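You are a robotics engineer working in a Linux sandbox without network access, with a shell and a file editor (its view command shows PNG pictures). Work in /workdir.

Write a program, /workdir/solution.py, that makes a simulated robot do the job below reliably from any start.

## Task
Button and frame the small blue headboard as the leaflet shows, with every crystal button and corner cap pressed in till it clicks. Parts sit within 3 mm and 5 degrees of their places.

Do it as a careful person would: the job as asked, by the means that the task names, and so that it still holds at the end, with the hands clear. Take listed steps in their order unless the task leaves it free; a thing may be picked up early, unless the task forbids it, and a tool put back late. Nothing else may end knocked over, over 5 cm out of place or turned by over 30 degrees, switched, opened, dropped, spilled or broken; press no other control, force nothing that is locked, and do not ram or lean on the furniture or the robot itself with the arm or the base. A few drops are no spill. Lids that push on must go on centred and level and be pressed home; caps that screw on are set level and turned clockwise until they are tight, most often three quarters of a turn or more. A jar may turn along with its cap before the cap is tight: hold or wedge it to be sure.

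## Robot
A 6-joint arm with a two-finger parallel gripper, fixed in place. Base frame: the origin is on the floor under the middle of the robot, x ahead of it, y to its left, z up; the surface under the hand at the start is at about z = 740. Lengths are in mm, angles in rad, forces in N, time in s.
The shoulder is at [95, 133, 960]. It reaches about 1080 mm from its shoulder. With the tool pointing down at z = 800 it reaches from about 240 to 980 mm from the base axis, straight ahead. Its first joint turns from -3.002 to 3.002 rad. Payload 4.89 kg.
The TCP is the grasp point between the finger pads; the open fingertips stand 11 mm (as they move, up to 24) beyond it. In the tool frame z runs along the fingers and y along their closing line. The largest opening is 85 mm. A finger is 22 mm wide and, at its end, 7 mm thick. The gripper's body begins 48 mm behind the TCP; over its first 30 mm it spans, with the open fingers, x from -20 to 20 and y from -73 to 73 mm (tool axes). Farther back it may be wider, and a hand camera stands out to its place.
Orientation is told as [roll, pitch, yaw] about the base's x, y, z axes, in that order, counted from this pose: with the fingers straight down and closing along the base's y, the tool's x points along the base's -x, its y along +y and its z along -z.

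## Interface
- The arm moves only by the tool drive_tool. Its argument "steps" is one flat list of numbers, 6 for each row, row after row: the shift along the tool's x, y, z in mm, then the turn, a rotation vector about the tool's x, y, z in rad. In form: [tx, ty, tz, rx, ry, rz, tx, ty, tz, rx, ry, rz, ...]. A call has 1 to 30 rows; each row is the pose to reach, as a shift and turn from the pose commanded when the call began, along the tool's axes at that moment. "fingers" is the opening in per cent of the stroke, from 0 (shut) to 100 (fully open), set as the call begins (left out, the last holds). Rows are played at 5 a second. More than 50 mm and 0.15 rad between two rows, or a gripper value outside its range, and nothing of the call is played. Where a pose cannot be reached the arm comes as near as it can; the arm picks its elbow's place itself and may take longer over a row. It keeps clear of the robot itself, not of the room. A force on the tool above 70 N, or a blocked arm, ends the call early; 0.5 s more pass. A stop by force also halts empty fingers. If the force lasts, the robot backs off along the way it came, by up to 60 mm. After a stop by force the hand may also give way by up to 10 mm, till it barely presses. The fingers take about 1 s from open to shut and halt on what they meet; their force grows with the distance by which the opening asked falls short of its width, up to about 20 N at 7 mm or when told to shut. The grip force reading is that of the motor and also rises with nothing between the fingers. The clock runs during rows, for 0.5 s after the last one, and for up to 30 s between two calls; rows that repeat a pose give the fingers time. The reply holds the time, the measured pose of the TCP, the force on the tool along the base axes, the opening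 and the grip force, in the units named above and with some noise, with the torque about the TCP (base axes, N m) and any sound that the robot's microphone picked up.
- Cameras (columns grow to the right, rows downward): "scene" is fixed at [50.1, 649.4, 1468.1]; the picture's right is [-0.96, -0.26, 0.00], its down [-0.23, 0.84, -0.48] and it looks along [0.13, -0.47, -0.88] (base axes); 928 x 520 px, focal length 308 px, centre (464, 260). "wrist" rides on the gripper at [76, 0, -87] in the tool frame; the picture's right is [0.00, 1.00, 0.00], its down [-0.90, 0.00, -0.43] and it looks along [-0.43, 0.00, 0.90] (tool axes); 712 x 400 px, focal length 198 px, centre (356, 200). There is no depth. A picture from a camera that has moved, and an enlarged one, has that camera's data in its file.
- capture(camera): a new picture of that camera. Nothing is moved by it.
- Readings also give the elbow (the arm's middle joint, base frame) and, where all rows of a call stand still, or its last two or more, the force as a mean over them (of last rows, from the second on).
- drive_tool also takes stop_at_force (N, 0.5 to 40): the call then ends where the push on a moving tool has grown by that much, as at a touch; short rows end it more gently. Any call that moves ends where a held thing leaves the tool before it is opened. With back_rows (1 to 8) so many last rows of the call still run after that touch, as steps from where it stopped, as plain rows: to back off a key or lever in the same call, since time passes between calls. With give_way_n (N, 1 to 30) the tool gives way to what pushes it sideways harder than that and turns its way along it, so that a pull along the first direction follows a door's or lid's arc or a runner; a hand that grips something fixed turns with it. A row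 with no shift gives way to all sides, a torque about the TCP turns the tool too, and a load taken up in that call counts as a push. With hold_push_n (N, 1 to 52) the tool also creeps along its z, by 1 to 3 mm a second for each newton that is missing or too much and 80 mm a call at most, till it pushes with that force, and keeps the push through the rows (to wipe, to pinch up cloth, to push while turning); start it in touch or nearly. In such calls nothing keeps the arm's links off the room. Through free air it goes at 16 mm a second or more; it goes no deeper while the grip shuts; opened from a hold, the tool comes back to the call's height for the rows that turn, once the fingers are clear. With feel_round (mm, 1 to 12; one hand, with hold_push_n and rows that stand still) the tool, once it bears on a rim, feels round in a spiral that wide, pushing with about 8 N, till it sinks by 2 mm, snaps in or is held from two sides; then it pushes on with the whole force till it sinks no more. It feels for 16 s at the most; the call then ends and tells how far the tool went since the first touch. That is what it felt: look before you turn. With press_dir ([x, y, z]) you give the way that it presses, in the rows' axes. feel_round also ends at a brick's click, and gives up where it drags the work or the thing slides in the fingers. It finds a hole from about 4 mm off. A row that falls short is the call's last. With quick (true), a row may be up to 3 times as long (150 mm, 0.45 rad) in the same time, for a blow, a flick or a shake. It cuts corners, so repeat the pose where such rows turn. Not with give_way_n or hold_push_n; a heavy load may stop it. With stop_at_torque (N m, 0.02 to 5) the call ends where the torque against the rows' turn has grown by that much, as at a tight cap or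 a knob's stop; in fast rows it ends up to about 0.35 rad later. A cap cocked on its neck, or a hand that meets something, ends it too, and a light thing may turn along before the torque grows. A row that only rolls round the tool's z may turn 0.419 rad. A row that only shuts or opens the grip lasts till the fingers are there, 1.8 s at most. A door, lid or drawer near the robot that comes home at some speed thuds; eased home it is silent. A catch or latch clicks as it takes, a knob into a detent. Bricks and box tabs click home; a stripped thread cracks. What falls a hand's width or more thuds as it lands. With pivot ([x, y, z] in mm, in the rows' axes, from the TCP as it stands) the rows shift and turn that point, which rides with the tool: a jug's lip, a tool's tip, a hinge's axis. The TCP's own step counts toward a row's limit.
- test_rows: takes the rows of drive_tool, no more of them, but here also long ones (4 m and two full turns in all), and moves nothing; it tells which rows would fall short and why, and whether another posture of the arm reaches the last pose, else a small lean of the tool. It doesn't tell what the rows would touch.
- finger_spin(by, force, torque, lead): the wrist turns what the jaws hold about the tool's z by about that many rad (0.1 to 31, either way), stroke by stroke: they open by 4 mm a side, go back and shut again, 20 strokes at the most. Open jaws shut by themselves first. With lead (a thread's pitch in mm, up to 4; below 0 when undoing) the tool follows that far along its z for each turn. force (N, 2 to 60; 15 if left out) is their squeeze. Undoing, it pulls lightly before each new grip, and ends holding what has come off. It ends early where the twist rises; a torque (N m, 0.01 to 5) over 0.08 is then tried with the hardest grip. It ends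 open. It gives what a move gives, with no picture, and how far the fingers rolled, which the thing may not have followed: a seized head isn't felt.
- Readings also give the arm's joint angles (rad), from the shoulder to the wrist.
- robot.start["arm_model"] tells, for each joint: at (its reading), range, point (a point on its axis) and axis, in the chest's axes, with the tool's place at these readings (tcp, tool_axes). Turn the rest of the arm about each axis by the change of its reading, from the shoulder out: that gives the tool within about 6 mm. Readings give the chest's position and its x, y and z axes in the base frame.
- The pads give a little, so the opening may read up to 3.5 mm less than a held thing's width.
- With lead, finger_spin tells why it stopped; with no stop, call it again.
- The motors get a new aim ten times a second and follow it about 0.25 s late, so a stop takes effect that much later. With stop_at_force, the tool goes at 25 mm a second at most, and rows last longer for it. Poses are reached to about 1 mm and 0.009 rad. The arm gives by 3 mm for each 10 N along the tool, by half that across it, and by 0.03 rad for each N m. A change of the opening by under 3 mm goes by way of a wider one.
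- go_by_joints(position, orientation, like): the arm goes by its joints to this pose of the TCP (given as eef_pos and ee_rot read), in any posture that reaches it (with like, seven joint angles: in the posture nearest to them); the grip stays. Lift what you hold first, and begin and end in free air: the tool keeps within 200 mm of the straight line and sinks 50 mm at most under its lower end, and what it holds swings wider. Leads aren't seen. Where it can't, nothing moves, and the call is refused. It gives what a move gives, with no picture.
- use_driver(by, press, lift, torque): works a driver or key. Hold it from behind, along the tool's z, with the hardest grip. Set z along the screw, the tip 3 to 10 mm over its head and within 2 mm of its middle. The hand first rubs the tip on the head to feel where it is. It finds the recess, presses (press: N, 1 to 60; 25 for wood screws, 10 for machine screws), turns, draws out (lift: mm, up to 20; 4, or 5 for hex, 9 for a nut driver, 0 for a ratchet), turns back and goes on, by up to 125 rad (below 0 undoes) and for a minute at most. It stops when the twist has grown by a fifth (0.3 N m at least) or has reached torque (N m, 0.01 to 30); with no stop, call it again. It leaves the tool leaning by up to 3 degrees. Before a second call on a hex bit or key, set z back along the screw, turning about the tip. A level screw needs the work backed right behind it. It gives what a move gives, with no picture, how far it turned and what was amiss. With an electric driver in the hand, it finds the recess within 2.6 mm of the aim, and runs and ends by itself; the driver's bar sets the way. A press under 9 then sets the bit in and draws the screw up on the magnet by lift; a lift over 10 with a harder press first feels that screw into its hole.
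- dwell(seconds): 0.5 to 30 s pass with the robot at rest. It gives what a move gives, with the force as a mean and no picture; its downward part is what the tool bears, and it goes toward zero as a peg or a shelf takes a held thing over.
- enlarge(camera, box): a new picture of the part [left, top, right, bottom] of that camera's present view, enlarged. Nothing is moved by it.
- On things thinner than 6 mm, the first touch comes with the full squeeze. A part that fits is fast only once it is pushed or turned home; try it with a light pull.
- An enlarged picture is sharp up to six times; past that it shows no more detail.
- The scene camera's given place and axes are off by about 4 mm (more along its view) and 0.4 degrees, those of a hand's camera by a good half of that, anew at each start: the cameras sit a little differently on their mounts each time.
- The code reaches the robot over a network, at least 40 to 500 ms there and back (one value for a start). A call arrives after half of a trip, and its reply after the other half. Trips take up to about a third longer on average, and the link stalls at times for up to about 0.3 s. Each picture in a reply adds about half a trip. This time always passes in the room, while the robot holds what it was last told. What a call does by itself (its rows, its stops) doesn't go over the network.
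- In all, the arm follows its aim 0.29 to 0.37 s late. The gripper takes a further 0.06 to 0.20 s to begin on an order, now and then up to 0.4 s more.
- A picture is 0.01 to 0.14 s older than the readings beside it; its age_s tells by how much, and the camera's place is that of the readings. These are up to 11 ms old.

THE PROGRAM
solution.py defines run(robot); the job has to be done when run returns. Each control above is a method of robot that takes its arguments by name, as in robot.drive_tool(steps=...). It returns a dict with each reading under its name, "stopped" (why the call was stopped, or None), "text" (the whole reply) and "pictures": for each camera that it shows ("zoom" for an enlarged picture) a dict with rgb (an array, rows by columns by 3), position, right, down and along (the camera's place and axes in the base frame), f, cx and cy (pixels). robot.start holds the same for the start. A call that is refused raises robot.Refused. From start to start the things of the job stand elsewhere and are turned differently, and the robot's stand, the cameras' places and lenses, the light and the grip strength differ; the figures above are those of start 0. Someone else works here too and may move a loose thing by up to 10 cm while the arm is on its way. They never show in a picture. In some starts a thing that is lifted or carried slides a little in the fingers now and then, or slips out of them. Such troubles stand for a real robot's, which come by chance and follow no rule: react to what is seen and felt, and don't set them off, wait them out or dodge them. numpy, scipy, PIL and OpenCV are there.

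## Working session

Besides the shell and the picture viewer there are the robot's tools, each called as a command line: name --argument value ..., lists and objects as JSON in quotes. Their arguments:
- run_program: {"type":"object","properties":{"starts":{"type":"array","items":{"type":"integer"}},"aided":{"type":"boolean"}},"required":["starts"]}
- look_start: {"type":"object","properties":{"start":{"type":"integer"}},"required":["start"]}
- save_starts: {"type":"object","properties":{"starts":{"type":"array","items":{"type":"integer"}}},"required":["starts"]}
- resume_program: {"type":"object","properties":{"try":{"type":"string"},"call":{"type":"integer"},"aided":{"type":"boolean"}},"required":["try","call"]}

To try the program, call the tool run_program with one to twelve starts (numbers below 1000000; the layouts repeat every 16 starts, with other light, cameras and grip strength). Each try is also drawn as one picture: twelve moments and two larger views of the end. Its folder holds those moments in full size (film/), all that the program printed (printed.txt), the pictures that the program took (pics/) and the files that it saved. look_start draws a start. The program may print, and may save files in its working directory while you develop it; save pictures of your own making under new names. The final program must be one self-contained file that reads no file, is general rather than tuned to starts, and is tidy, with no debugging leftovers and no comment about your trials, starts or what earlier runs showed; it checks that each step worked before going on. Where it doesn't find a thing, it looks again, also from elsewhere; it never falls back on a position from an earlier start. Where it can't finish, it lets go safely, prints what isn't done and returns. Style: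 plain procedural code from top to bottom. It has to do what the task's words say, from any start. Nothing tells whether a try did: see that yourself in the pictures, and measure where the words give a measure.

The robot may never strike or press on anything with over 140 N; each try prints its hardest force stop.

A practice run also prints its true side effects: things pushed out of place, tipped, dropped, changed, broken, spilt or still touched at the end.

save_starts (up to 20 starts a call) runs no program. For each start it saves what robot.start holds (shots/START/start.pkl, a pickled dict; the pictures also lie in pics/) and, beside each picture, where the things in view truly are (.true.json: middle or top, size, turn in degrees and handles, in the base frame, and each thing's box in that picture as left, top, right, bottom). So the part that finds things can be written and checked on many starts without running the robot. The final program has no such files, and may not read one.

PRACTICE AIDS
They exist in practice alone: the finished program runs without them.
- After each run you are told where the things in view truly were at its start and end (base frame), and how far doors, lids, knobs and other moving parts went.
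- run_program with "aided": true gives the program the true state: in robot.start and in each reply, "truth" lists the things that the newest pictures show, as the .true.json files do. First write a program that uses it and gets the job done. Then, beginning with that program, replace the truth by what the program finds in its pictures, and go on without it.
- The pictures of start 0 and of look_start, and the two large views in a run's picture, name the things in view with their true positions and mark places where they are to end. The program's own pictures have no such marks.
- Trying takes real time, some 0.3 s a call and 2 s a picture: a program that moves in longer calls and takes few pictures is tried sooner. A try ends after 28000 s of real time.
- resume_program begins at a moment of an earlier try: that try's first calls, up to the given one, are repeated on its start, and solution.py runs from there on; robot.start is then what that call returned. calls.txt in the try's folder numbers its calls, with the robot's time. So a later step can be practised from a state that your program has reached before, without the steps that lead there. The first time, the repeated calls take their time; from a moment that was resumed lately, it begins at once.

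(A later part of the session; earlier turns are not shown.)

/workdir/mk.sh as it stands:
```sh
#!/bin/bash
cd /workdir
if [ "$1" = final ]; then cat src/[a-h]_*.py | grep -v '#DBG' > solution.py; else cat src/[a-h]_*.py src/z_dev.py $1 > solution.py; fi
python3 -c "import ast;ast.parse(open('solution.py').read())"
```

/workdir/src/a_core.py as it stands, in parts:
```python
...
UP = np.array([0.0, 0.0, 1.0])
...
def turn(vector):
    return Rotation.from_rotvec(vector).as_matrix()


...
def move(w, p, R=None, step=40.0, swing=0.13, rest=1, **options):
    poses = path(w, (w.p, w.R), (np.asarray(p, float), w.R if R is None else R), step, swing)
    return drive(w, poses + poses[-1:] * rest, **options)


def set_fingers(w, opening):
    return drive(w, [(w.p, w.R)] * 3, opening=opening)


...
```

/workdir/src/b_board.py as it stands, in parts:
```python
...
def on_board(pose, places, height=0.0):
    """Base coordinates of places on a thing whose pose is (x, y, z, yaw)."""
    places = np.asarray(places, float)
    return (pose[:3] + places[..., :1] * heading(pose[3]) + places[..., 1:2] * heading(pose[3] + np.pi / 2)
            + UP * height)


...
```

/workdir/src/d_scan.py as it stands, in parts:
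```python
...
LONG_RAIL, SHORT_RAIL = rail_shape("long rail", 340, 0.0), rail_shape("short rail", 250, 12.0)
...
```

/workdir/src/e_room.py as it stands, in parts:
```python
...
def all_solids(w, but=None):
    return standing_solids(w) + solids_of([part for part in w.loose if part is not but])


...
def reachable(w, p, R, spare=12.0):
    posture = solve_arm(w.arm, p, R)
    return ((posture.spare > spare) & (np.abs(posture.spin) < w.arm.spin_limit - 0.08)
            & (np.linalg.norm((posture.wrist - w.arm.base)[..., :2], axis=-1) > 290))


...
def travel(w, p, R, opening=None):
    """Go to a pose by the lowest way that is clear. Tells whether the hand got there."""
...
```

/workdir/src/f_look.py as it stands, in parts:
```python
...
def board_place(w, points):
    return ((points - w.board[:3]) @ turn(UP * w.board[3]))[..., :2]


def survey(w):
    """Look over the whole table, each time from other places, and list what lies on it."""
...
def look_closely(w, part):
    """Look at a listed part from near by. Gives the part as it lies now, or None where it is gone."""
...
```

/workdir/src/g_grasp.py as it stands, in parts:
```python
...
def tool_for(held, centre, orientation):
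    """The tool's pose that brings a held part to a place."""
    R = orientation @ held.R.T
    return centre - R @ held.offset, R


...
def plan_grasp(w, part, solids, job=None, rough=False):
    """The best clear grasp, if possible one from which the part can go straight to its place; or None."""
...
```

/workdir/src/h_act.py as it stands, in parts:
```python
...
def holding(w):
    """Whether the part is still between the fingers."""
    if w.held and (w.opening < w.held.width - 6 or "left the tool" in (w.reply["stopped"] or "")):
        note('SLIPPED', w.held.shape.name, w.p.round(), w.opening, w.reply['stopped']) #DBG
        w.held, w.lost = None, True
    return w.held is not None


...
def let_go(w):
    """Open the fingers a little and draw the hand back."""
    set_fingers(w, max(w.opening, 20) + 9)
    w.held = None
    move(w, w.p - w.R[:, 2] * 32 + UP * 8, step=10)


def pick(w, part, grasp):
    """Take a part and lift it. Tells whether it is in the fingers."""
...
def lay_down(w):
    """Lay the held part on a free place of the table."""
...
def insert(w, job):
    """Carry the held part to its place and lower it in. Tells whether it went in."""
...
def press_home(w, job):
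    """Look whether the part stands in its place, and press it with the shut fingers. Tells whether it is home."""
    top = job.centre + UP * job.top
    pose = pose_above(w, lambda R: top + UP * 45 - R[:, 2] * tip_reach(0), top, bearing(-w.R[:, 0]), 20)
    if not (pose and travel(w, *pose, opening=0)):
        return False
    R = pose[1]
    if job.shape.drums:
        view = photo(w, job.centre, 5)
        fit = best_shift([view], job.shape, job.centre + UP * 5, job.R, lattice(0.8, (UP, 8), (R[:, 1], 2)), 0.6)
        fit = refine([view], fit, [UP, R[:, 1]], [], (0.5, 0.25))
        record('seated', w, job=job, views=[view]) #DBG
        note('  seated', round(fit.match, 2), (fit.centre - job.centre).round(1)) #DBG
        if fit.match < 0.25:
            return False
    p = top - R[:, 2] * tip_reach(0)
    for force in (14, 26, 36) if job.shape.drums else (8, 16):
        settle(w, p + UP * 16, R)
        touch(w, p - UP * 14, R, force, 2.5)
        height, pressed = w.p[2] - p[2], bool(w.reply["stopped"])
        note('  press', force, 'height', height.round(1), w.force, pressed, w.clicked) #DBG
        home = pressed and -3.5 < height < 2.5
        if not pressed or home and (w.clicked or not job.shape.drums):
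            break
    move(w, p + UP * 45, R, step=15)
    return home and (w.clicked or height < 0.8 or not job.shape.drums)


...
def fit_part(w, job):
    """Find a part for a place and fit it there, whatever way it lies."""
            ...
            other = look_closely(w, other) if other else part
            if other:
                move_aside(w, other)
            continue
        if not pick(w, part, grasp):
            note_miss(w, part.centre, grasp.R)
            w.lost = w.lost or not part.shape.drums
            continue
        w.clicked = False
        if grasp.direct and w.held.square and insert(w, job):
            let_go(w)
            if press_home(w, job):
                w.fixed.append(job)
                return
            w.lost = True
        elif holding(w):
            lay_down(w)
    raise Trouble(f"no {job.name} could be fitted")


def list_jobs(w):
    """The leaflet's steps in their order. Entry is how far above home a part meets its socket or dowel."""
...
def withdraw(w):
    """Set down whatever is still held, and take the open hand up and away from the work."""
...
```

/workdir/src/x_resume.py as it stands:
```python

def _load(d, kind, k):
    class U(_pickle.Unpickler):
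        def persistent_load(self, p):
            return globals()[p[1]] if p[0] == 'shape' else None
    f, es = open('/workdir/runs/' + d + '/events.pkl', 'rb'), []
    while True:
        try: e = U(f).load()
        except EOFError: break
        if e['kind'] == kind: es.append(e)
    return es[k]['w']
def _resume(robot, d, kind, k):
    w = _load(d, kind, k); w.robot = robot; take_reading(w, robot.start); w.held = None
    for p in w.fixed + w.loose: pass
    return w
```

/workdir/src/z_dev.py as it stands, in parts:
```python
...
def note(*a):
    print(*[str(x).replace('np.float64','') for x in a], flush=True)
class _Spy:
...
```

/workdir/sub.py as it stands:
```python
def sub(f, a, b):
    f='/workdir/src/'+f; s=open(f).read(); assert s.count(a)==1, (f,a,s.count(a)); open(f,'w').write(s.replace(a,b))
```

```bash
cd /workdir && python3 - <<'E'
from sub import sub
sub('h_act.py','''        w.clicked = False
        if grasp.direct and w.held.square and insert(w, job):
            let_go(w)
            if press_home(w, job):
                w.fixed.append(job)
                return
            w.lost = True
        elif holding(w):
            lay_down(w)
''','''        w.clicked = False
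        inserted = grasp.direct and w.held.square and insert(w, job)
        if inserted:
            let_go(w)
        elif holding(w):
            lay_down(w)
            continue
        # A button or cap that slipped on the way in may still have landed in its place.
        w.lost = not ((inserted or job.shape.drums and part.colour == job.colour) and press_home(w, job))
        if not w.lost:
            w.fixed.append(job)
            return
''')
sub('h_act.py','''        home = pressed and -3.5 < height < 2.5
        if not pressed or home and (w.clicked or not job.shape.drums):
            break
    move(w, p + UP * 45, R, step=15)
    return home and (w.clicked or height < 0.8 or not job.shape.drums)
''','''        there = pressed and height > -3.5
        if not there or height < 2.5 and (w.clicked or not job.shape.drums):
            break
    move(w, p + UP * 45, R, step=15)
    return there and height < (2.5 if w.clicked or not job.shape.drums else 1.3)
''')
E
grep -h "  press" runs/01[1-3]*/printed.txt | awk '{print $2, $4, $NF}' | sort | uniq -c | sort -k2,2n -k3,3n | awk '{printf "%s:%s:%s:%s  ", $1,$2,$3,$4} END {print ""}'
cat > src/x_r3.py <<'E'
def _drop(w, part, place, yaw, z):
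    part = look_closely(w, part)
    g = plan_grasp(w, part, all_solids(w, part)); assert pick(w, part, g)
    for k in (0, np.pi):
        p, R = tool_for(w.held, on_board(w.board, place, z - 28), turn(UP * (w.board[3] + yaw + k)))
        if reachable(w, p, R): break
    assert travel(w, p, R); set_fingers(w, 50); w.held = None; move(w, w.p + UP * 60)
def run(robot):
    robot = _Spy(robot)
    w = _resume(robot, '014_start3', 'rail', 0)
    survey(w)
    L = sorted([p for p in w.loose if not p.shape.drums], key=lambda p: board_place(w, p.centre)[0])   # s s l l
    _drop(w, L[3], (10, 20), 0.45, 85)
    _drop(w, L[1], (170, -70), 0.7, 110)
    _drop(w, L[0], (350, 0), 1.2, 90)
    note('STAGED', robot.n)
    w.lost = True
    try:
        for job in list_jobs(w)[len(w.fixed):]:
            note('JOB', len(w.fixed), job.name, w.reply['clock'])
            fit_part(w, job)
    except Trouble as t: print(t)
    withdraw(w); print(' ' * 3000 + 'end')
E
./mk.sh "src/x_resume.py src/x_r3.py"
```

```text
1:8:-1.1:False  3:8:-1.0:False  2:8:-0.9:False  9:8:-0.8:False  5:8:-0.7:False  12:8:-0.6:False  11:8:-0.5:False  9:8:-0.4:False  6:8:-0.3:False  6:8:-0.2:False  1:8:-0.1:False  2:14:-1.0:True  2:14:-0.9:True  6:14:-0.8:True  1:14:-0.7:True  14:14:-0.6:True  19:14:-0.5:True  24:14:-0.4:True  21:14:-0.3:True  25:14:-0.2:True  22:14:-0.1:True  8:14:-0.0:True  24:14:0.0:True  27:14:0.1:True  24:14:0.2:True  5:14:0.3:True  11:14:0.4:True  3:14:0.5:True  2:14:0.6:True  1:14:0.7:True  1:14:0.8:True  1:14:1.0:True  
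```

resume_program --try "013_start3" --call 450 --aided true

```text
start 3: the program crashed; ended at 798 s after 83 calls; force stops 0; side effects: none; picture: runs/017_start3/film.png
truly, at the start (base frame, mm): long frame rail middle [910.0, 47.0, 752.0], turned 45.0 degrees; short frame rail middle [766.0, 82.0, 752.0], turned 42.0 degrees; long frame rail middle [1020.0, 31.0, 752.0], turned 40.0 degrees; short frame rail middle [886.0, 128.0, 752.0], turned -134.0 degrees; clear crystal button middle [341.0, 453.0, 754.0], turned -42.0 degrees; clear crystal button middle [477.0, 265.0, 754.0], turned 180.0 degrees; clear crystal button middle [264.0, 523.0, 754.0], turned 54.0 degrees; clear crystal button middle [433.0, 421.0, 754.0], turned -157.0 degrees; clear crystal button middle [531.0, 688.0, 754.0], turned 153.0 degrees; clear crystal button middle [587.0, 590.0, 754.0], turned 15.0 degrees; amber crystal button middle [332.0, 732.0, 750.0], turned -175.0 degrees; amber crystal button middle [307.0, 675.0, 754.0], turned 98.0 degrees; amber crystal button middle [343.0, 517.0, 754.0], turned -139.0 degrees; amber crystal button middle [445.0, 738.0, 754.0], turned -153.0 degrees; corner cap middle [447.0, 383.0, 748.0], turned -171.0 degrees; corner cap middle [675.0, 510.0, 748.0], turned -53.0 degrees
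truly, at the end (base frame, mm): long frame rail middle [910.0, 47.0, 752.0], turned 45.0 degrees; short frame rail middle [766.0, 82.0, 752.0], turned 42.0 degrees; long frame rail middle [681.0, 312.0, 792.0], turned -35.0 degrees; short frame rail middle [888.0, 129.0, 752.0], turned -134.0 degrees; clear crystal button middle [731.0, 235.0, 768.0], turned -71.0 degrees; clear crystal button middle [669.0, 219.0, 768.0], turned 162.0 degrees; clear crystal button middle [649.0, 393.0, 768.0], turned 29.0 degrees; clear crystal button middle [746.0, 298.0, 768.0], turned -174.0 degrees; clear crystal button middle [572.0, 315.0, 768.0], turned 118.0 degrees; amber crystal button middle [620.0, 267.0, 768.0], turned 140.0 degrees; amber crystal button middle [698.0, 345.0, 768.0], turned -171.0 degrees; amber crystal button middle [683.0, 282.0, 768.0], turned -168.0 degrees; amber crystal button middle [635.0, 330.0, 768.0], turned -178.0 degrees; corner cap middle [447.0, 383.0, 748.0], turned -171.0 degrees; corner cap middle [675.0, 510.0, 748.0], turned -53.0 degrees; corner cap middle [536.0, 173.0, 748.0], turned -163.0 degrees
  bar [286.  14.] 0.85 ('short rail', (0.78))
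  bar [442. 102.] 0.85 ('long rail', (0.75))
  bar [362.  42.] 0.83 ('long rail', (0.76))
  bar [234. -66.] 0.83 ('short rail', (0.78))
SURVEY call 34 table [-590. -230.] [595. 365.] holder [-336.   42.] leaflet [ -3. 215.]
    sho [286  32] t0 m0.78 e[ 1.  -0.1 -0.4] g0.00 b0.00 f0.86
    lon [441  55] t0 m0.75 e[ 0.2 -0.6 -0.4] g0.00 b0.00 f0.54
    lon [361  -9] t0 m0.76 e[ 1.1 -0.8 -0.4] g0.00 b0.00 f0.84
    sho [233 -85] t0 m0.78 e[ 1.  -0.8 -0.4] g0.00 b0.00 f0.86
    cap [-205  -95] t0 m0.91 e[-0.2 -1.5  0. ] g0.25 b0.00 f0.00
    cap [-191 -183] t0 m0.88 FALSE g0.27 b0.00 f0.00
    cap [   6 -183] t0 m0.87 FALSE g0.28 b0.00 f0.00
    cap [-131  156] t0 m0.83 e[ 1.1 -1.1  1. ] g0.23 b0.00 f0.00
 look 40 [441.  55.] lon [441  55] t0 m0.81 e[ 0.2 -0.9 -0.4]
  hover 0.9 [ 0.   0.3 -0. ]
  down [-0.3  0.9 -0.8] [-0.4  0.2 -0.5] False
  grip 27.9 [ 0.2 -0.6 -0.8]
 look 66 [286.  32.] sho [287  32] t0 m0.84 e[ 0.8 -0.8 -0.4]
  hover 0.97 [0. 0. 0.]
  down [ 0.4 -0.5 -0.9] [-0.2  0.4 -0.3] False
  grip 27.8 [ 0.2  0.1 -0.7]
   STOP 83 stopped in row 6: the held thing left the tool; the commanded pose is now the measured one
SLIPPED short rail [903. 145. 832.] 0.4 stopped in row 6: the held thing left the tool; the commanded pose is now the measured one
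Traceback (most recent call last):
  File "solution.py", line 1689, in run
    _drop(w, L[1], (170, -70), 0.7, 110)
    ~~~~~^^^^^^^^^^^^^^^^^^^^^^^^^^^^^^^
  File "solution.py", line 1678, in _drop
    g = plan_grasp(w, part, all_solids(w, part)); assert pick(w, part, g)
                                                         ~~~~^^^^^^^^^^^^
AssertionError
```

```bash
cd /workdir && cut -c1-150 runs/017_start3/printed.txt | grep -v '^ *$' | grep -v "^    cap\|hover\|  down.*False\|  grip\|seated\|  hold" | sed -n '/STAGED/,$p' | head -100
```

```text
(no output)
```

```bash
cd /workdir && tail -2 runs/017_start3/calls.txt; cat > src/x_r3.py <<'E'
def _drop(w, part, place, yaw, z):
    for _ in range(3):
        part = look_closely(w, part)
        g = plan_grasp(w, part, all_solids(w, part))
        if pick(w, part, g): break
    for k in (0, np.pi):
        p, R = tool_for(w.held, on_board(w.board, place, z - 28), turn(UP * (w.board[3] + yaw + k)))
        if reachable(w, p, R): break
    travel(w, p, R); set_fingers(w, 50); w.held = None; move(w, w.p + UP * 60)
def run(robot):
    robot = _Spy(robot)
    w = _resume(robot, '014_start3', 'rail', 0)
    survey(w)
    L = sorted([p for p in w.loose if p.shape is SHORT_RAIL], key=lambda p: board_place(w, p.centre)[0])   # s s
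    _drop(w, L[1], (190, -90), 0.7, 110)
    _drop(w, L[0], (350, 0), 1.2, 90)
    note('STAGED', robot.n)
    w.lost = True
    try:
        for job in list_jobs(w)[len(w.fixed):]:
            note('JOB', len(w.fixed), job.name, w.reply['clock'])
            fit_part(w, job)
    except Trouble as t: print(t)
    withdraw(w); print(' ' * 3000 + 'end')
E
./mk.sh "src/x_resume.py src/x_r3.py"
```

```text
532 795.5 s drive_tool
533 797.6 s drive_tool
```

resume_program --try "017_start3" --call 533 --aided true

```text
start 3: the program crashed; ended at 976 s after 113 calls; force stops 0; side effects: none; picture: runs/018_start3/film.png
truly, at the start (base frame, mm): long frame rail middle [910.0, 47.0, 752.0], turned 45.0 degrees; short frame rail middle [766.0, 82.0, 752.0], turned 42.0 degrees; long frame rail middle [1020.0, 31.0, 752.0], turned 40.0 degrees; short frame rail middle [886.0, 128.0, 752.0], turned -134.0 degrees; clear crystal button middle [341.0, 453.0, 754.0], turned -42.0 degrees; clear crystal button middle [477.0, 265.0, 754.0], turned 180.0 degrees; clear crystal button middle [264.0, 523.0, 754.0], turned 54.0 degrees; clear crystal button middle [433.0, 421.0, 754.0], turned -157.0 degrees; clear crystal button middle [531.0, 688.0, 754.0], turned 153.0 degrees; clear crystal button middle [587.0, 590.0, 754.0], turned 15.0 degrees; amber crystal button middle [332.0, 732.0, 750.0], turned -175.0 degrees; amber crystal button middle [307.0, 675.0, 754.0], turned 98.0 degrees; amber crystal button middle [343.0, 517.0, 754.0], turned -139.0 degrees; amber crystal button middle [445.0, 738.0, 754.0], turned -153.0 degrees; corner cap middle [447.0, 383.0, 748.0], turned -171.0 degrees; corner cap middle [675.0, 510.0, 748.0], turned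 -53.0 degrees
truly, at the end (base frame, mm): long frame rail middle [910.0, 47.0, 752.0], turned 45.0 degrees; short frame rail middle [767.0, 81.0, 752.0], turned 42.0 degrees; long frame rail middle [665.0, 265.0, 793.0], turned -16.0 degrees; short frame rail middle [743.0, 99.0, 752.0], turned -138.0 degrees; clear crystal button middle [731.0, 235.0, 768.0], turned -71.0 degrees; clear crystal button middle [669.0, 219.0, 768.0], turned 162.0 degrees; clear crystal button middle [649.0, 393.0, 768.0], turned 29.0 degrees; clear crystal button middle [746.0, 298.0, 768.0], turned -174.0 degrees; clear crystal button middle [572.0, 315.0, 768.0], turned 118.0 degrees; clear crystal button middle [587.0, 378.0, 768.0], turned -2.0 degrees; amber crystal button middle [620.0, 267.0, 768.0], turned 140.0 degrees; amber crystal button middle [698.0, 345.0, 768.0], turned -171.0 degrees; amber crystal button middle [683.0, 282.0, 768.0], turned -168.0 degrees; amber crystal button middle [635.0, 330.0, 768.0], turned -178.0 degrees; corner cap middle [447.0, 383.0, 748.0], turned -171.0 degrees; corner cap middle [675.0, 510.0, 748.0], turned -53.0 degrees
  bar [ 18. -30.] 0.95 ('long rail', (0.77))
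  bar [286.  14.] 0.84 ('short rail', (0.78))
  bar [362.  42.] 0.84 ('long rail', (0.78))
  bar [234. -66.] 0.83 ('short rail', (0.77))
SURVEY call 34 table [-590. -230.] [595. 365.] holder [-336.   42.] leaflet [ -3. 215.]
    lon [ 34 -25] t152 m0.77 e[ 1.8 -1.3 -1.9] g0.00 b0.00 f0.00
    sho [287  35] t0 m0.78 e[ 0.9 -1.1 -0.4] g0.00 b0.00 f0.86
    lon [361  -9] t0 m0.78 e[ 0.9 -1.2 -0.4] g0.00 b0.00 f0.88
    sho [233 -85] t0 m0.77 e[ 0.8 -0.9 -0.4] g0.00 b0.00 f0.85
    cap [-205  -96] t0 m0.91 e[-0.2 -2.   1.5] g0.26 b0.00 f0.00
    cap [-131  156] t0 m0.89 e[ 1.1 -1.1  0.5] g0.23 b0.00 f0.00
    cap [   6 -183] t0 m0.88 FALSE g0.26 b0.00 f0.00
    cap [-191 -183] t0 m0.88 FALSE g0.26 b0.00 f0.00
    ?but [ 359 -162] t174 m0.36 FALSE g0.06 b0.00 f0.00
    clbut [-607  -61] t70 m0.30 FALSE g0.09 b0.00 f0.00
 look 40 [287.  35.] sho [287  34] t0 m0.86 e[ 0.7 -1.9 -0.4]
  hover 0.97 [0.  0.5 0. ]
  down [ 0.3 -0.7  0.8] [ 0.3 -1.3 -0.7] False
  grip 28.1 [-1.9 -0.7  0.3]
 look 65 [233. -85.] sho [236 -86] t0 m0.77 e[ 1.1 -1.7 -0.4]
  hover 0.91 [0.  0.3 0. ]
  down [  0.2  -0.3 -10.8] [ 0.5  0.2 -0.4] True
 look 83 [235. -86.] sho [235 -85] t0 m0.79 e[ 1.1 -1.6 -0.4]
  hover 0.92 [-0.   0.2  0. ]
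  down [ -0.1  -0.2 -10.9] [-0.4 -0.2  1. ] True
 look 101 [235. -85.] sho [236 -85] t0 m0.76 e[ 1.2 -1.7 -0.4]
  hover 0.88 [-0.   0.5  0. ]
  down [ -0.3  -0.1 -10.8] [0.2 0.  0.8] True
Traceback (most recent call last):
  File "solution.py", line 1691, in run
    _drop(w, L[0], (350, 0), 1.2, 90)
    ~~~~~^^^^^^^^^^^^^^^^^^^^^^^^^^^^
  File "solution.py", line 1682, in _drop
    p, R = tool_for(w.held, on_board(w.board, place, z - 28), turn(UP * (w.board[3] + yaw + k)))
           ~~~~~~~~^^^^^^^^^^^^^^^^^^^^^^^^^^^^^^^^^^^^^^^^^^^^^^^^^^^^^^^^^^^^^^^^^^^^^^^^^^^^^
  File "solution.py", line 1140, in tool_for
    R = orientation @ held.R.T
                      ^^^^^^
AttributeError: 'NoneType' object has no attribute 'R'
```

```bash
cd /workdir && cut -c1-150 runs/018_start3/printed.txt | grep -v '^ *$' | grep -v "^    cap\|hover\|  down.*False\|  grip\|seated\|  hold" | head -100
```

```text
  bar [ 18. -30.] 0.95 ('long rail', (0.77))
  bar [286.  14.] 0.84 ('short rail', (0.78))
  bar [362.  42.] 0.84 ('long rail', (0.78))
  bar [234. -66.] 0.83 ('short rail', (0.77))
SURVEY call 34 table [-590. -230.] [595. 365.] holder [-336.   42.] leaflet [ -3. 215.]
    lon [ 34 -25] t152 m0.77 e[ 1.8 -1.3 -1.9] g0.00 b0.00 f0.00
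    sho [287  35] t0 m0.78 e[ 0.9 -1.1 -0.4] g0.00 b0.00 f0.86
    lon [361  -9] t0 m0.78 e[ 0.9 -1.2 -0.4] g0.00 b0.00 f0.88
    sho [233 -85] t0 m0.77 e[ 0.8 -0.9 -0.4] g0.00 b0.00 f0.85
    ?but [ 359 -162] t174 m0.36 FALSE g0.06 b0.00 f0.00
    clbut [-607  -61] t70 m0.30 FALSE g0.09 b0.00 f0.00
 look 40 [287.  35.] sho [287  34] t0 m0.86 e[ 0.7 -1.9 -0.4]
 look 65 [233. -85.] sho [236 -86] t0 m0.77 e[ 1.1 -1.7 -0.4]
  down [  0.2  -0.3 -10.8] [ 0.5  0.2 -0.4] True
 look 83 [235. -86.] sho [235 -85] t0 m0.79 e[ 1.1 -1.6 -0.4]
  down [ -0.1  -0.2 -10.9] [-0.4 -0.2  1. ] True
 look 101 [235. -85.] sho [236 -85] t0 m0.76 e[ 1.2 -1.7 -0.4]
  down [ -0.3  -0.1 -10.8] [0.2 0.  0.8] True
Traceback (most recent call last):
  File "solution.py", line 1691, in run
    _drop(w, L[0], (350, 0), 1.2, 90)
    ~~~~~^^^^^^^^^^^^^^^^^^^^^^^^^^^^
  File "solution.py", line 1682, in _drop
    p, R = tool_for(w.held, on_board(w.board, place, z - 28), turn(UP * (w.board[3] + yaw + k)))
           ~~~~~~~~^^^^^^^^^^^^^^^^^^^^^^^^^^^^^^^^^^^^^^^^^^^^^^^^^^^^^^^^^^^^^^^^^^^^^^^^^^^^^
  File "solution.py", line 1140, in tool_for
    R = orientation @ held.R.T
                      ^^^^^^
AttributeError: 'NoneType' object has no attribute 'R'
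```

```bash
cd /workdir && tail -1 runs/018_start3/calls.txt; cat > src/x_r1.py <<'E'
def run(robot):
    robot = _Spy(robot)
    w = _resume(robot, '014_start3', 'rail', 0)
    w.lost = True
    try:
        for job in list_jobs(w)[len(w.fixed):]:
            note('JOB', len(w.fixed), job.name, w.reply['clock'])
            fit_part(w, job)
    except Trouble as t: print(t)
    withdraw(w); print(' ' * 3000 + 'end')
E
./mk.sh "src/x_resume.py src/x_r1.py"
```

```text
646 975.5 s drive_tool
```

resume_program --try "018_start3" --call 646 --aided true

```text
start 3: the program ran to its end; ended at 1707 s after 473 calls; force stops 0; side effects: none; picture: runs/019_start3/film.png
truly, at the start (base frame, mm): long frame rail middle [910.0, 47.0, 752.0], turned 45.0 degrees; short frame rail middle [766.0, 82.0, 752.0], turned 42.0 degrees; long frame rail middle [1020.0, 31.0, 752.0], turned 40.0 degrees; short frame rail middle [886.0, 128.0, 752.0], turned -134.0 degrees; clear crystal button middle [341.0, 453.0, 754.0], turned -42.0 degrees; clear crystal button middle [477.0, 265.0, 754.0], turned 180.0 degrees; clear crystal button middle [264.0, 523.0, 754.0], turned 54.0 degrees; clear crystal button middle [433.0, 421.0, 754.0], turned -157.0 degrees; clear crystal button middle [531.0, 688.0, 754.0], turned 153.0 degrees; clear crystal button middle [587.0, 590.0, 754.0], turned 15.0 degrees; amber crystal button middle [332.0, 732.0, 750.0], turned -175.0 degrees; amber crystal button middle [307.0, 675.0, 754.0], turned 98.0 degrees; amber crystal button middle [343.0, 517.0, 754.0], turned -139.0 degrees; amber crystal button middle [445.0, 738.0, 754.0], turned -153.0 degrees; corner cap middle [447.0, 383.0, 748.0], turned -171.0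 degrees; corner cap middle [675.0, 510.0, 748.0], turned -53.0 degrees
truly, at the end (base frame, mm): long frame rail middle [739.0, 385.0, 764.0], turned 135.0 degrees; short frame rail middle [548.0, 415.0, 764.0], turned 45.0 degrees; long frame rail middle [581.0, 227.0, 764.0], turned -45.0 degrees; short frame rail middle [772.0, 197.0, 764.0], turned -135.0 degrees; clear crystal button middle [732.0, 235.0, 768.0], turned -71.0 degrees; clear crystal button middle [670.0, 219.0, 768.0], turned 162.0 degrees; clear crystal button middle [650.0, 393.0, 768.0], turned 29.0 degrees; clear crystal button middle [747.0, 298.0, 768.0], turned -173.0 degrees; clear crystal button middle [573.0, 315.0, 768.0], turned 118.0 degrees; clear crystal button middle [587.0, 378.0, 768.0], turned -2.0 degrees; amber crystal button middle [621.0, 267.0, 768.0], turned 141.0 degrees; amber crystal button middle [698.0, 345.0, 768.0], turned -171.0 degrees; amber crystal button middle [684.0, 282.0, 768.0], turned -168.0 degrees; amber crystal button middle [636.0, 330.0, 768.0], turned -177.0 degrees; corner cap middle [849.0, 276.0, 786.0], turned 175.0 degrees; corner cap middle [693.0, 118.0, 785.0], turned -88.0 degrees
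                                                                                                                                                                                                                                                                                                                                                                                                                                                                                                                                                                                                                                                                                                                                                                                                                                                                                                                                                                                                                                                                                                                                                                                                                                                                                                                                                                                                                                                                                                                                                                                                                                                                                                                                                                                                                                                                                                                                                                                                                                                                                                                                                                                                                                                                                                                                                                                                                                                                                                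                                                                                                end
```

```bash
cd /workdir && cut -c1-150 runs/019_start3/printed.txt | grep -v '^ *$' | grep -v "^    cap\|hover\|  down.*False\|  grip\|seated\|  hold\|  bar" | head -100
```

```text
JOB 10 long rail 975.6
SURVEY call 34 table [-590. -230.] [595. 365.] holder [-336.   42.] leaflet [ -3. 215.]
    lon [ 34 -25] t157 m0.70 e[ 2.1 -1.2 -3.2] g0.00 b0.00 f0.00
    sho [196 -89] t0 m0.79 e[ 0.3 -0.8 -0.4] g0.00 b0.00 f0.74
    lon [361  -9] t0 m0.72 e[ 0.8 -1.1 -0.4] g0.00 b0.00 f0.71
    sho [237 -86] t0 m0.82 e[ 0.7 -0.6 -0.4] g0.00 b0.00 f0.91
    clbut [363 148] t24 m0.31 FALSE g0.04 b0.00 f0.00
    clbut [-603  106] t50 m0.30 FALSE g0.05 b0.00 f0.00
 look 40 [361.  -9.] lon [361  -9] t0 m0.81 e[ 1.1 -1.3 -0.4]
  grasp ('direct', 'lean 0 T 0 open 40 room 13.9')
  insert (0, 0) height 4.3 stop 4.0 [0.4 0.9 0. ] False False lean 0.0
  press 8 height -0.1 [-0.2 -0.2  0.6] True False
JOB 11 long rail 1098.2
 look 71 [ 34. -25.] lon [ 33 -26] t149 m0.89 e[ 0.6 -1.7 -0.2]
  grasp ('aside', 'lean 30 T 174 open 40 room 5.1')
  lay [ 406. -109.] tilt 122.0 lean 58.0 drop 0.0
  laid [ 0.6 -0.4  0. ] [ 1.   0.8 -0.8] False
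 look 102 [391. -90.] lon [398 -98] t89 m0.76 e[ 0.8 -0.8 -0.4]
  grasp ('aside', 'lean 0 T 90 open 36 room 22.7')
  lay [428. -88.] tilt 36.0 lean 54.0 drop 0.0
  laid [-0.5 -0.8  1. ] [-0.2 -0.1 -0.5] False
 look 132 [410. -71.] lon [419 -79] t0 m0.86 e[ 1.2 -1.6 -0.4]
  grasp ('direct', 'lean 0 T 0 open 40 room 13.9')
    sink 24.5 [ 0.2  0.4 23.9] [-0.4 -0.8 -2.1]
  insert (0, 0) height 28.9 stop 5.0 [-0.4 -0.8 -2.1] True False lean 0.0
    sink 26.1 [-0.5  1.2 24.6] [-1.7  0.8 -0.3]
    sink 24.6 [-0.5  1.2 24.5] [-2.8  2.5  0.8]
  insert (1.3, 0) height 29.5 stop 5.0 [-2.8  2.5  0.8] True False lean 0.0
  insert (-1.3, 0) height 5.4 stop 5.0 [0.3 2.  1.2] False False lean 0.0
  press 8 height -0.2 [ 0.3 -1.3  0.7] True False
JOB 12 short rail 1267.5
 look 187 [237. -86.] sho [237 -86] t0 m0.87 e[ 1.  -0.9 -0.4]
  grasp None
 look 193 [196. -89.] sho [196 -89] t0 m0.87 e[ 0.8 -0.8 -0.4]
  drag [199. -90.] [  0.5  -0.2 -45.2] [ 0.2 -0.7  0.1]
  dragged [-14.2  19.1 -45.4] [1.3 0.1 3.8] None
 look 207 [237. -86.] sho [237 -86] t0 m0.86 e[ 1.1 -0.9 -0.4]
  grasp ('direct', 'lean 0 T 0 open 40 room 10.2')
  down [ 0.  -0.5 -8.9] [-0.5  0.   0.8] True
SURVEY call 250 table [-590. -230.] [595. 365.] holder [-336.   42.] leaflet [ -3. 215.]
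    sho [237 -85] t0 m0.77 e[ 1.  -0.5 -0.4] g0.00 b0.00 f0.86
    sho [195 -89] t0 m0.77 e[ 0.1 -1.1 -0.4] g0.00 b0.00 f0.87
    clbut [-607  179] t24 m0.38 FALSE g0.09 b0.00 f0.00
 look 256 [237. -85.] sho [237 -86] t0 m0.87 e[ 1.3 -1.  -0.4]
  grasp ('direct', 'lean 29 T 29 open 33 room 1.4')
  insert (0, 0) height 10.7 stop 9.0 [-1.9  2.2  3.1] False False lean 30.0
  press 8 height -0.1 [ 0.3 -0.3  0. ] True False
JOB 13 short rail 1445.7
 look 291 [195. -89.] sho [196 -89] t0 m0.90 e[ 0.2 -1.6 -0.4]
  grasp ('direct', 'lean 0 T 0 open 40 room 1.9')
    sink 13.6 [-0.6  0.   0.4] [-2.4  0.6  1.3]
  insert (0, 0) height 4.4 stop 4.0 [-2.4  0.6  1.3] False False lean 1.0
  press 8 height -0.2 [-0.7 -0.5  0.9] True False
JOB 14 cap 1495.7
 look 325 [   6. -182.] cap [   6 -182] t0 m0.98 e[ 0.7 -1.3 -0.2]
  grasp ('direct', 'lean 0 T 0 open 34 room 3.8')
    sink 6.1 [-0.6  1.1  1.4] [-1.1  5.   2. ]
  insert (0, 0) height 1.4 stop 0.0 [-1.1  5.   2. ] False False lean 0.0
  press 14 height 1.1 [-0.4  0.5  0.7] True True
JOB 15 cap 1544.0
 look 362 [-132.  157.] cap [-131  156] t0 m0.99 e[ 0.8 -1.4  0.5]
  grasp ('direct', 'lean 0 T 0 open 34 room 4.5')
    sink 7.0 [-0.9 -0.   7.2] [-2.1 -0.5  0.2]
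  insert (0, 0) height 7.2 stop 0.0 [-2.1 -0.5  0.2] True False lean 0.0
    sink 6.6 [-0.2  0.5  2.8] [-4.2  0.9  5.9]
  insert (0, 0) height 2.8 stop 0.0 [-4.2  0.9  5.9] False False lean 0.0
  press 14 height -0.0 [ 0.6 -0.8  0.6] True True
JOB 16 cap 1604.7
 look 406 [-206.  -95.] cap [-205  -95] t0 m0.98 e[-0.1 -1.5 -0.2]
  grasp ('direct', 'lean 0 T 0 open 34 room 3.8')
  insert (0, 0) height 0.8 stop 0.0 [0.1 0.  1.9] False False lean 0.0
  press 14 height 1.1 [ 0.8 -0.2  2.2] True True
JOB 17 cap 1660.0
 look 444 [-191. -182.] cap [-191 -182] t0 m0.95 e[ 0.9 -1.3  0. ]
  grasp ('direct', 'lean 0 T 0 open 34 room 4.0')
  insert (0, 0) height 0.6 stop 0.0 [1.1 1.3 0.1] False False lean 0.0
  press 14 height -0.1 [ 0.2 -0.4  0.4] True True
```

```bash
cd /workdir; ls; cat mk.sh; wc -l src/*.py
```

```text
ba.py
bl.py
br.py
br2.py
bs.py
build.sh
cal3.npy
data.py
dev.py
ev.py
h0.pkl
h1.pkl
lg.py
lib0.py
mk.sh
mon.txt
o0
o1
o2
p.out
pics
q1.py
q2.py
q3.py
q4.py
q5.py
q6.py
q7.py
q8.py
q9.py
runs
sheet.py
shots
solution.py
src
src_bak1
start0
sub.py
t1.py
t2.py
t3.py
t4.py
t5.py
t6.py
t7.py
t8.py
viz.py
#!/bin/bash
cd /workdir
if [ "$1" = final ]; then cat src/[a-h]_*.py | grep -v '#DBG' > solution.py; else cat src/[a-h]_*.py src/z_dev.py $1 > solution.py; fi
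python3 -c "import ast;ast.parse(open('solution.py').read())"
  215 src/a_core.py
  138 src/b_board.py
  157 src/c_edges.py
  306 src/d_scan.py
  180 src/e_room.py
   86 src/f_look.py
  169 src/g_grasp.py
  357 src/h_act.py
   42 src/x_collect.py
   51 src/x_exp1.py
   83 src/x_exp2.py
   15 src/x_exp3.py
   10 src/x_r1.py
   27 src/x_r2.py
   24 src/x_r3.py
   15 src/x_resume.py
   52 src/z_dev.py
 1927 total
```

```bash
cd /workdir; cat src/a_core.py src/b_board.py
```

```text
"""Button and frame the small headboard: amber buttons, clear buttons, long rails, short rails, caps."""
from types import SimpleNamespace

import cv2
import numpy as np
from scipy.optimize import least_squares
from scipy.spatial.transform import Rotation

UP = np.array([0.0, 0.0, 1.0])
TOOL_DOWN = np.diag([-1.0, 1.0, -1.0])
GIVE = np.array([0.15, 0.15, 0.3])      # mm per N along the tool's axes


class Trouble(Exception):
    """A step that cannot be finished."""


# ---------------------------------------------------------------- geometry

def unit(v):
    return v / np.maximum(np.linalg.norm(v, axis=-1, keepdims=True), 1e-9)


def turn(vector):
    return Rotation.from_rotvec(vector).as_matrix()


def heading(angle):
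    angle = np.asarray(angle, float)
    return np.stack([np.cos(angle), np.sin(angle), 0 * angle], -1)


def bearing(v):
    return np.arctan2(v[..., 1], v[..., 0])


def wrap(angle, period=2 * np.pi):
    return (angle + period / 2) % period - period / 2


def hand(yaw, lean=0.0):
    """Tool axes with the jaws level; a positive lean tips the fingers towards the camera's side."""
    return turn(UP * yaw) @ turn([0.0, lean, 0.0]) @ TOOL_DOWN


def tip_reach(opening):
    """How far the fingertips stand beyond the TCP."""
    return np.sqrt(57.1 ** 2 - (opening / 2 - 4.9) ** 2) - 32.5


# ---------------------------------------------------------------- arm

def measure_arm(model, chest):
    """Link lengths of the arm from its joint axes."""
    point = np.array(model["point"])[[0, 1, 3, 4, 5, 6]] + chest
    normal = np.array(model["axis"][1])
    tcp = np.array(model["tcp"]) + chest
    tool_z = np.array(model["tool_axes"][2])

    def in_plane(v):
        return np.linalg.norm(v - normal * (v @ normal))

    tool = (tcp - point[4]) @ tool_z
    wrist = tcp - tool_z * tool
    return SimpleNamespace(base=point[0], upper=in_plane(point[2] - point[1]), fore=in_plane(point[3] - point[2]),
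                           side=(wrist - point[0]) @ normal, neck=in_plane(wrist - point[3]), tool=tool,
                           spin_limit=model["range"][6][1])


def solve_arm(arm, p, R):
    """Posture for tool poses: reach to spare, the last joint's angle and places along the wrist."""
    x, z = R[..., :, 0], R[..., :, 2]
    wrist = p - arm.tool * z
    flat = wrist - arm.base
    swing = bearing(flat) - np.arcsin(np.clip(arm.side / np.hypot(flat[..., 0], flat[..., 1]), -1, 1))
    normal = heading(swing + np.pi / 2)
    out = unit(np.cross(z, normal))
    knuckle = wrist - arm.neck * out
    span = np.linalg.norm(knuckle - arm.side * normal - arm.base, axis=-1)
    spin = np.arctan2(np.sum(np.cross(out, -x) * z, -1), np.sum(-x * out, -1))
    return SimpleNamespace(spare=arm.upper + arm.fore - span, spin=spin, out=out, wrist=wrist, knuckle=knuckle,
                           normal=normal)


def spun(arm, p, z, spin):
    """Tool axes with the given z and the given angle of the last joint."""
    out = solve_arm(arm, p, np.stack([z, z, z], -1)).out
    x = -turn(z * spin) @ out
    return np.stack([x, np.cross(z, x), z], -1)


def take_reading(w, reply):
    w.reply = reply
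    w.p = np.array(reply["eef_pos"], float)
    w.R = Rotation.from_euler("xyz", reply["ee_rot"]).as_matrix() @ TOOL_DOWN
    w.force = np.array(reply["wrist_force"], float)
    w.opening = reply["opening"]
    sounds = " ".join(line for line in reply["text"].splitlines() if "heard" in line)
    w.clicked = (w.clicked or "snap" in sounds or "click" in sounds) and "pop" not in sounds
    return reply


def drive(w, poses, opening=None, **options):
    """Play poses given in the base frame as rows; rows count from the commanded pose, which a push shifts."""
    if opening is not None:
        options["fingers"] = float(np.clip(opening / 0.85, 0, 100))
    for first in range(0, len(poses), 30):
        start_p, start_R = (w.p, w.R) if first == 0 else poses[first - 1]
        if first == 0 and np.linalg.norm(w.force) > 5:
            start_p = w.p - w.R @ (GIVE * (w.force @ w.R))
        rows = [np.r_[(p - start_p) @ start_R, Rotation.from_matrix(start_R.T @ R).as_rotvec()]
                for p, R in poses[first:first + 30]]
        reply = take_reading(w, w.robot.drive_tool(steps=[float(v) for v in np.ravel(rows)], **options))
        if reply["stopped"]:
            break
    return reply


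def path(w, start, goal, step=40.0, swing=0.13):
    """Poses on a straight line; the tool rolls the way round that its last joint allows."""
    (p0, R0), (p1, R1) = start, goal
    spin0, spin1 = solve_arm(w.arm, p0, R0).spin, solve_arm(w.arm, p1, R1).spin
    count = max(1, int(np.ceil(np.linalg.norm(p1 - p0) / step)))
    while True:
        poses = []
        for t in np.arange(1, count + 1) / count:
            p = p0 + t * (p1 - p0)
            poses.append((p, spun(w.arm, p, unit(R0[:, 2] + t * (R1[:, 2] - R0[:, 2])), spin0 + t * (spin1 - spin0))))
        turns = Rotation.from_matrix([R0] + [R for _, R in poses])
        largest = (turns[:-1].inv() * turns[1:]).magnitude().max()
        if largest <= swing:
            return poses
        count = int(np.ceil(count * largest / swing * 1.02))


def move(w, p, R=None, step=40.0, swing=0.13, rest=1, **options):
    poses = path(w, (w.p, w.R), (np.asarray(p, float), w.R if R is None else R), step, swing)
    return drive(w, poses + poses[-1:] * rest, **options)


def set_fingers(w, opening):
    return drive(w, [(w.p, w.R)] * 3, opening=opening)


# ---------------------------------------------------------------- pictures

def project(view, points):
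    local = (points - view.position) @ view.axes
    return view.centre + view.f * local[..., :2] / np.maximum(local[..., 2:], 1.0)


def sight_lines(view, pixels):
    flat = (np.asarray(pixels, float) - view.centre) / view.f
    return np.concatenate([flat, np.ones_like(flat[..., :1])], -1) @ view.axes.T


def on_level(view, pixels, z):
    lines = sight_lines(view, pixels)
    return view.position + lines * ((z - view.position[2]) / lines[..., 2:])


def as_view(picture):
    return SimpleNamespace(rgb=np.asarray(picture["rgb"]).astype(np.float32), position=np.array(picture["position"], float),
                           axes=np.stack([picture["right"], picture["down"], picture["along"]], 1).astype(float),
                           f=float(picture["f"]), centre=np.array([picture["cx"], picture["cy"]]) - 0.5)


def remounted(view, error):
    """The view with the camera's mounting error (shift and turn in its own axes) put right."""
    return SimpleNamespace(**{**vars(view), "position": view.position + view.axes @ error[:3],
                              "axes": view.axes @ turn(error[3:6])})


def sample(image, pixels):
    grid = np.asarray(pixels, np.float32)
    flat = grid.reshape(-1, grid.shape[-2], 2) if grid.ndim > 2 else grid[None]
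    values = cv2.remap(image, flat[..., 0], flat[..., 1], cv2.INTER_LINEAR, borderMode=cv2.BORDER_REPLICATE)
    return values.reshape(grid.shape[:-1] + image.shape[2:])


def in_picture(view, pixels, border=2):
    height, width = view.rgb.shape[:2]
    return np.all((pixels >= border) & (pixels < np.array([width, height]) - border), -1)


def photo(w, target=None, zoom=1.0):
    """A picture of the hand's camera, enlarged around a point of the room."""
    lens = w.lens
    if target is None:
        picture = w.robot.capture(camera="wrist")["pictures"]["wrist"]
    else:
        now = SimpleNamespace(position=w.p + w.R @ lens.position, axes=w.R @ lens.axes, f=lens.f, centre=lens.centre)
        size = lens.size / zoom
        corner = np.clip(project(now, np.asarray(target, float)) - size / 2, 0, lens.size - size)
        picture = w.robot.enlarge(camera="wrist", box=[float(v) for v in np.r_[corner, corner + size]])["pictures"]["zoom"]
    view = remounted(as_view(picture), w.mount_error)
    view.n, view.truth = w.robot.n, _truth.get('now') #DBG
    return view


def camera_pose(w, target, R, distance):
    """TCP place from which the camera sees the target clear of the fingers."""
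    return target - R @ (w.lens.position + distance * np.array([-0.09, 0.0, 1.0]))


def begin(robot):
    w = SimpleNamespace(robot=robot, mount_error=np.zeros(6), board=None, holder=None, leaflet=None, table_low=None,
                        loose=[], fixed=[], missed=[], held=None, clicked=False, lost=False, surveys=0)
    take_reading(w, robot.start)
    w.arm = measure_arm(robot.start["arm_model"], np.array(robot.start["chest position"], float))
    view = as_view(robot.start["pictures"]["wrist"])
    w.lens = SimpleNamespace(position=(view.position - w.p) @ w.R, axes=w.R.T @ view.axes, f=view.f, centre=view.centre,
                             size=np.array(view.rgb.shape[1::-1], float))
    return w


# ---------------------------------------------------------------- the headboard

AMBER_SEATS = [(0, 55), (34, 0), (-34, 0), (0, -55)]
CLEAR_SEATS = [(68, 55), (-68, 55), (102, 0), (-102, 0), (68, -55), (-68, -55)]
SOCKETS = np.array(AMBER_SEATS + CLEAR_SEATS, float)
DOWELS = [(-156, -111), (156, -111), (156, 111), (-156, 111)]
SOCKET_HEIGHT = 28.0
TABLE_GUESS = 740.0


def on_board(pose, places, height=0.0):
    """Base coordinates of places on a thing whose pose is (x, y, z, yaw)."""
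    places = np.asarray(places, float)
    return (pose[:3] + places[..., :1] * heading(pose[3]) + places[..., 1:2] * heading(pose[3] + np.pi / 2)
            + UP * height)


def spot_cushion(view, z):
    """Rough pose of the blue cushion in a picture, or None."""
    rgb = cv2.GaussianBlur(view.rgb, (0, 0), 1) + 4
    blue = ((rgb[..., 2] > 1.5 * rgb[..., 0]) & (rgb[..., 2] > 1.2 * rgb[..., 1])).astype(np.uint8)
    blue = cv2.morphologyEx(blue, cv2.MORPH_CLOSE, np.ones((3, 3)))
    best, best_miss = None, 140.0
    for outline in cv2.findContours(blue, cv2.RETR_EXTERNAL, cv2.CHAIN_APPROX_NONE)[0]:
        if len(outline) < 40 or sight_lines(view, outline[:, 0])[:, 2].max() > -0.1:
            continue
        (x, y), (length, width), angle = cv2.minAreaRect(on_level(view, outline[:, 0], z)[:, :2].astype(np.float32))
        if length < width:
            length, width, angle = width, length, angle + 90
        miss = abs(length - 278) + abs(width - 184)
        if miss < best_miss and np.hypot(x, y) < 1100:
            yaw = np.radians(angle)
            yaw += np.pi * (heading(yaw + np.pi / 2)[:2] @ [x, y] < 0)
            best, best_miss = np.array([x, y, z, wrap(yaw)]), miss
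    return best


def ring_map(view, middle, half, scale=0.5):
    """Picture of a level square of the room, and how much each place in it looks like a socket's ring."""
    ticks = np.arange(-half, half + scale / 2, scale)
    grid = middle + np.stack(np.broadcast_arrays(ticks[None], ticks[:, None], 0.0), -1)
    pixels = project(view, grid)
    red = np.log(sample(view.rgb[..., 0], pixels) + 25)
    offsets = np.arange(-9, 9 + scale / 2, scale)
    radius = np.hypot(offsets[None], offsets[:, None])
    zones = [radius < 2.6, (radius > 3.9) & (radius < 5.9), (radius > 7.3) & (radius < 9)]
    hole, ring, cloth = [cv2.filter2D(red, -1, (zone / zone.sum()).astype(np.float32)) for zone in zones]
    return grid, np.minimum(ring - hole, ring - cloth) * in_picture(view, pixels, 10)


def match_sockets(view, pose):
    """Pose of the socket pattern that lies near a rough pose, and how well it matches."""
    grid, likeness = ring_map(view, pose[:3], 190, 1.0)
    likeness = cv2.dilate(np.clip(likeness, 0, 0.7).astype(np.float32), np.ones((3, 3)))
    best = (0.0, pose)
    for yaw in pose[3] + np.arange(-0.2, 0.2, 0.015):
        offsets = np.rint(on_board(np.array([0, 0, 0, yaw]), SOCKETS)[:, :2]).astype(int)
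        total = sum(likeness[120 + dy:261 + dy, 120 + dx:261 + dx] for dx, dy in offsets)
        row, column = np.unravel_index(total.argmax(), total.shape)
        if total.max() > best[0]:
            best = (total.max(), np.r_[grid[120 + row, 120 + column], yaw])
    return best


def hole_centre(view, guess, radius, search):
    """Pixel of the middle of a dark round hole in a level face near the guess, or None."""
    scale = 0.25
    ticks = np.arange(-search, search + scale / 2, scale)
    red = np.log(cv2.GaussianBlur(view.rgb[..., 0], (0, 0), 0.6) + 25)
    around = heading(np.arange(32) * np.pi / 16)
    middles = guess + np.stack(np.broadcast_arrays(ticks[None], ticks[:, None], 0.0), -1).reshape(-1, 1, 3)
    steps = (sample(red, project(view, middles + around * (radius + 0.8)))
             - sample(red, project(view, middles + around * (radius - 0.8))))
    middle = middles[np.clip(steps, -1, 0.5).mean(1).argmax(), 0]
    radii = radius + np.arange(-1.5, 1.55, 0.1)
    pixels = project(view, middle + around[:, None] * radii[:, None])
    if not in_picture(view, pixels).all():
        return None
    slope = np.diff(np.exp(sample(red, pixels)), axis=1).clip(0) ** 2
    rise = sample(red, pixels[:, -6]) - sample(red, pixels[:, 5])
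    edge = slope @ (radii[1:] - 0.05) / (slope.sum(1) + 1e-6)
    good = rise > 0.15
    if good.sum() < 22:
        return None
    fit = least_squares(lambda x: around[good, :2] @ x[:2] + x[2] - edge[good], [0, 0, radius], loss="soft_l1", f_scale=0.1)
    return project(view, middle + np.r_[fit.x[:2], 0]) if np.median(np.abs(fit.fun)) < 0.25 else None


def fit_board(views, pose):
    """The headboard's pose and the camera's mounting error from the sockets seen in several views."""
    seen = []
    for view in views:
        score, rough = match_sockets(view, pose)
        if score < 1.5:
            continue
        for index, guess in enumerate(on_board(rough, SOCKETS)):
            pixel = hole_centre(view, guess, 3.4, 3.0)
            if pixel is not None:
                seen.append((view, index, pixel))
        pose = np.r_[rough[:2], pose[2], rough[3]]

    def misses(x):
        sockets = on_board(x[6:], SOCKETS)
        apart = [project(remounted(view, x), sockets[index]) - pixel for view, index, pixel in seen]
        return np.r_[np.ravel(apart), x[:3] * 0.04, x[3:6] * 25]

    fit = least_squares(misses, np.r_[np.zeros(6), pose], loss="soft_l1", f_scale=0.3, x_scale=[1, 1, 1, 0.005, 0.005, 0.005, 1, 1, 1, 0.005])
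    close = np.hypot(*fit.fun[:-6].reshape(-1, 2).T) < 0.8
    print('fit', len(seen), close.sum(), np.median(np.abs(fit.fun)).round(3), fit.x.round(4)) #DBG
    return fit.x[6:], fit.x[:6], close.sum()


def measure_board(w, pose):
    """Measure the headboard from six sides and calibrate the hand's camera on it. Tells whether its sockets showed."""
    away, views = pose[3] + np.pi / 2, []
    for yaw, lean in ((0, 0.0), (1.45, -0.4), (1.45, 0.12), (-1.45, 0.12), (-1.45, -0.4), (0, -0.5)):
        R = hand(away + yaw, lean)
        move(w, camera_pose(w, pose[:3] - 25 * heading(away), R, 270), R, opening=85, rest=2)
        views.append(photo(w, pose[:3], 2))
    pose, error, count = fit_board(views, pose)
    if count >= 25:
        w.board, w.table, w.mount_error = pose, pose[2] - SOCKET_HEIGHT, error
    return count >= 25


def find_board(w):
    """Find the headboard with the scene camera, or else with the hand's camera from high above."""
    for swing in (None, 0.4, -0.3, 1.1, -1.0):
        if swing is None:
            view = as_view(w.robot.start["pictures"]["scene"])
        else:
            move(w, heading(swing) * 470 + UP * (TABLE_GUESS + 400), hand(swing), opening=85, rest=2)
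            view = photo(w)
        pose = spot_cushion(view, TABLE_GUESS + SOCKET_HEIGHT)
        if pose is not None and measure_board(w, pose):
            return
    raise Trouble("the headboard was not found")
```

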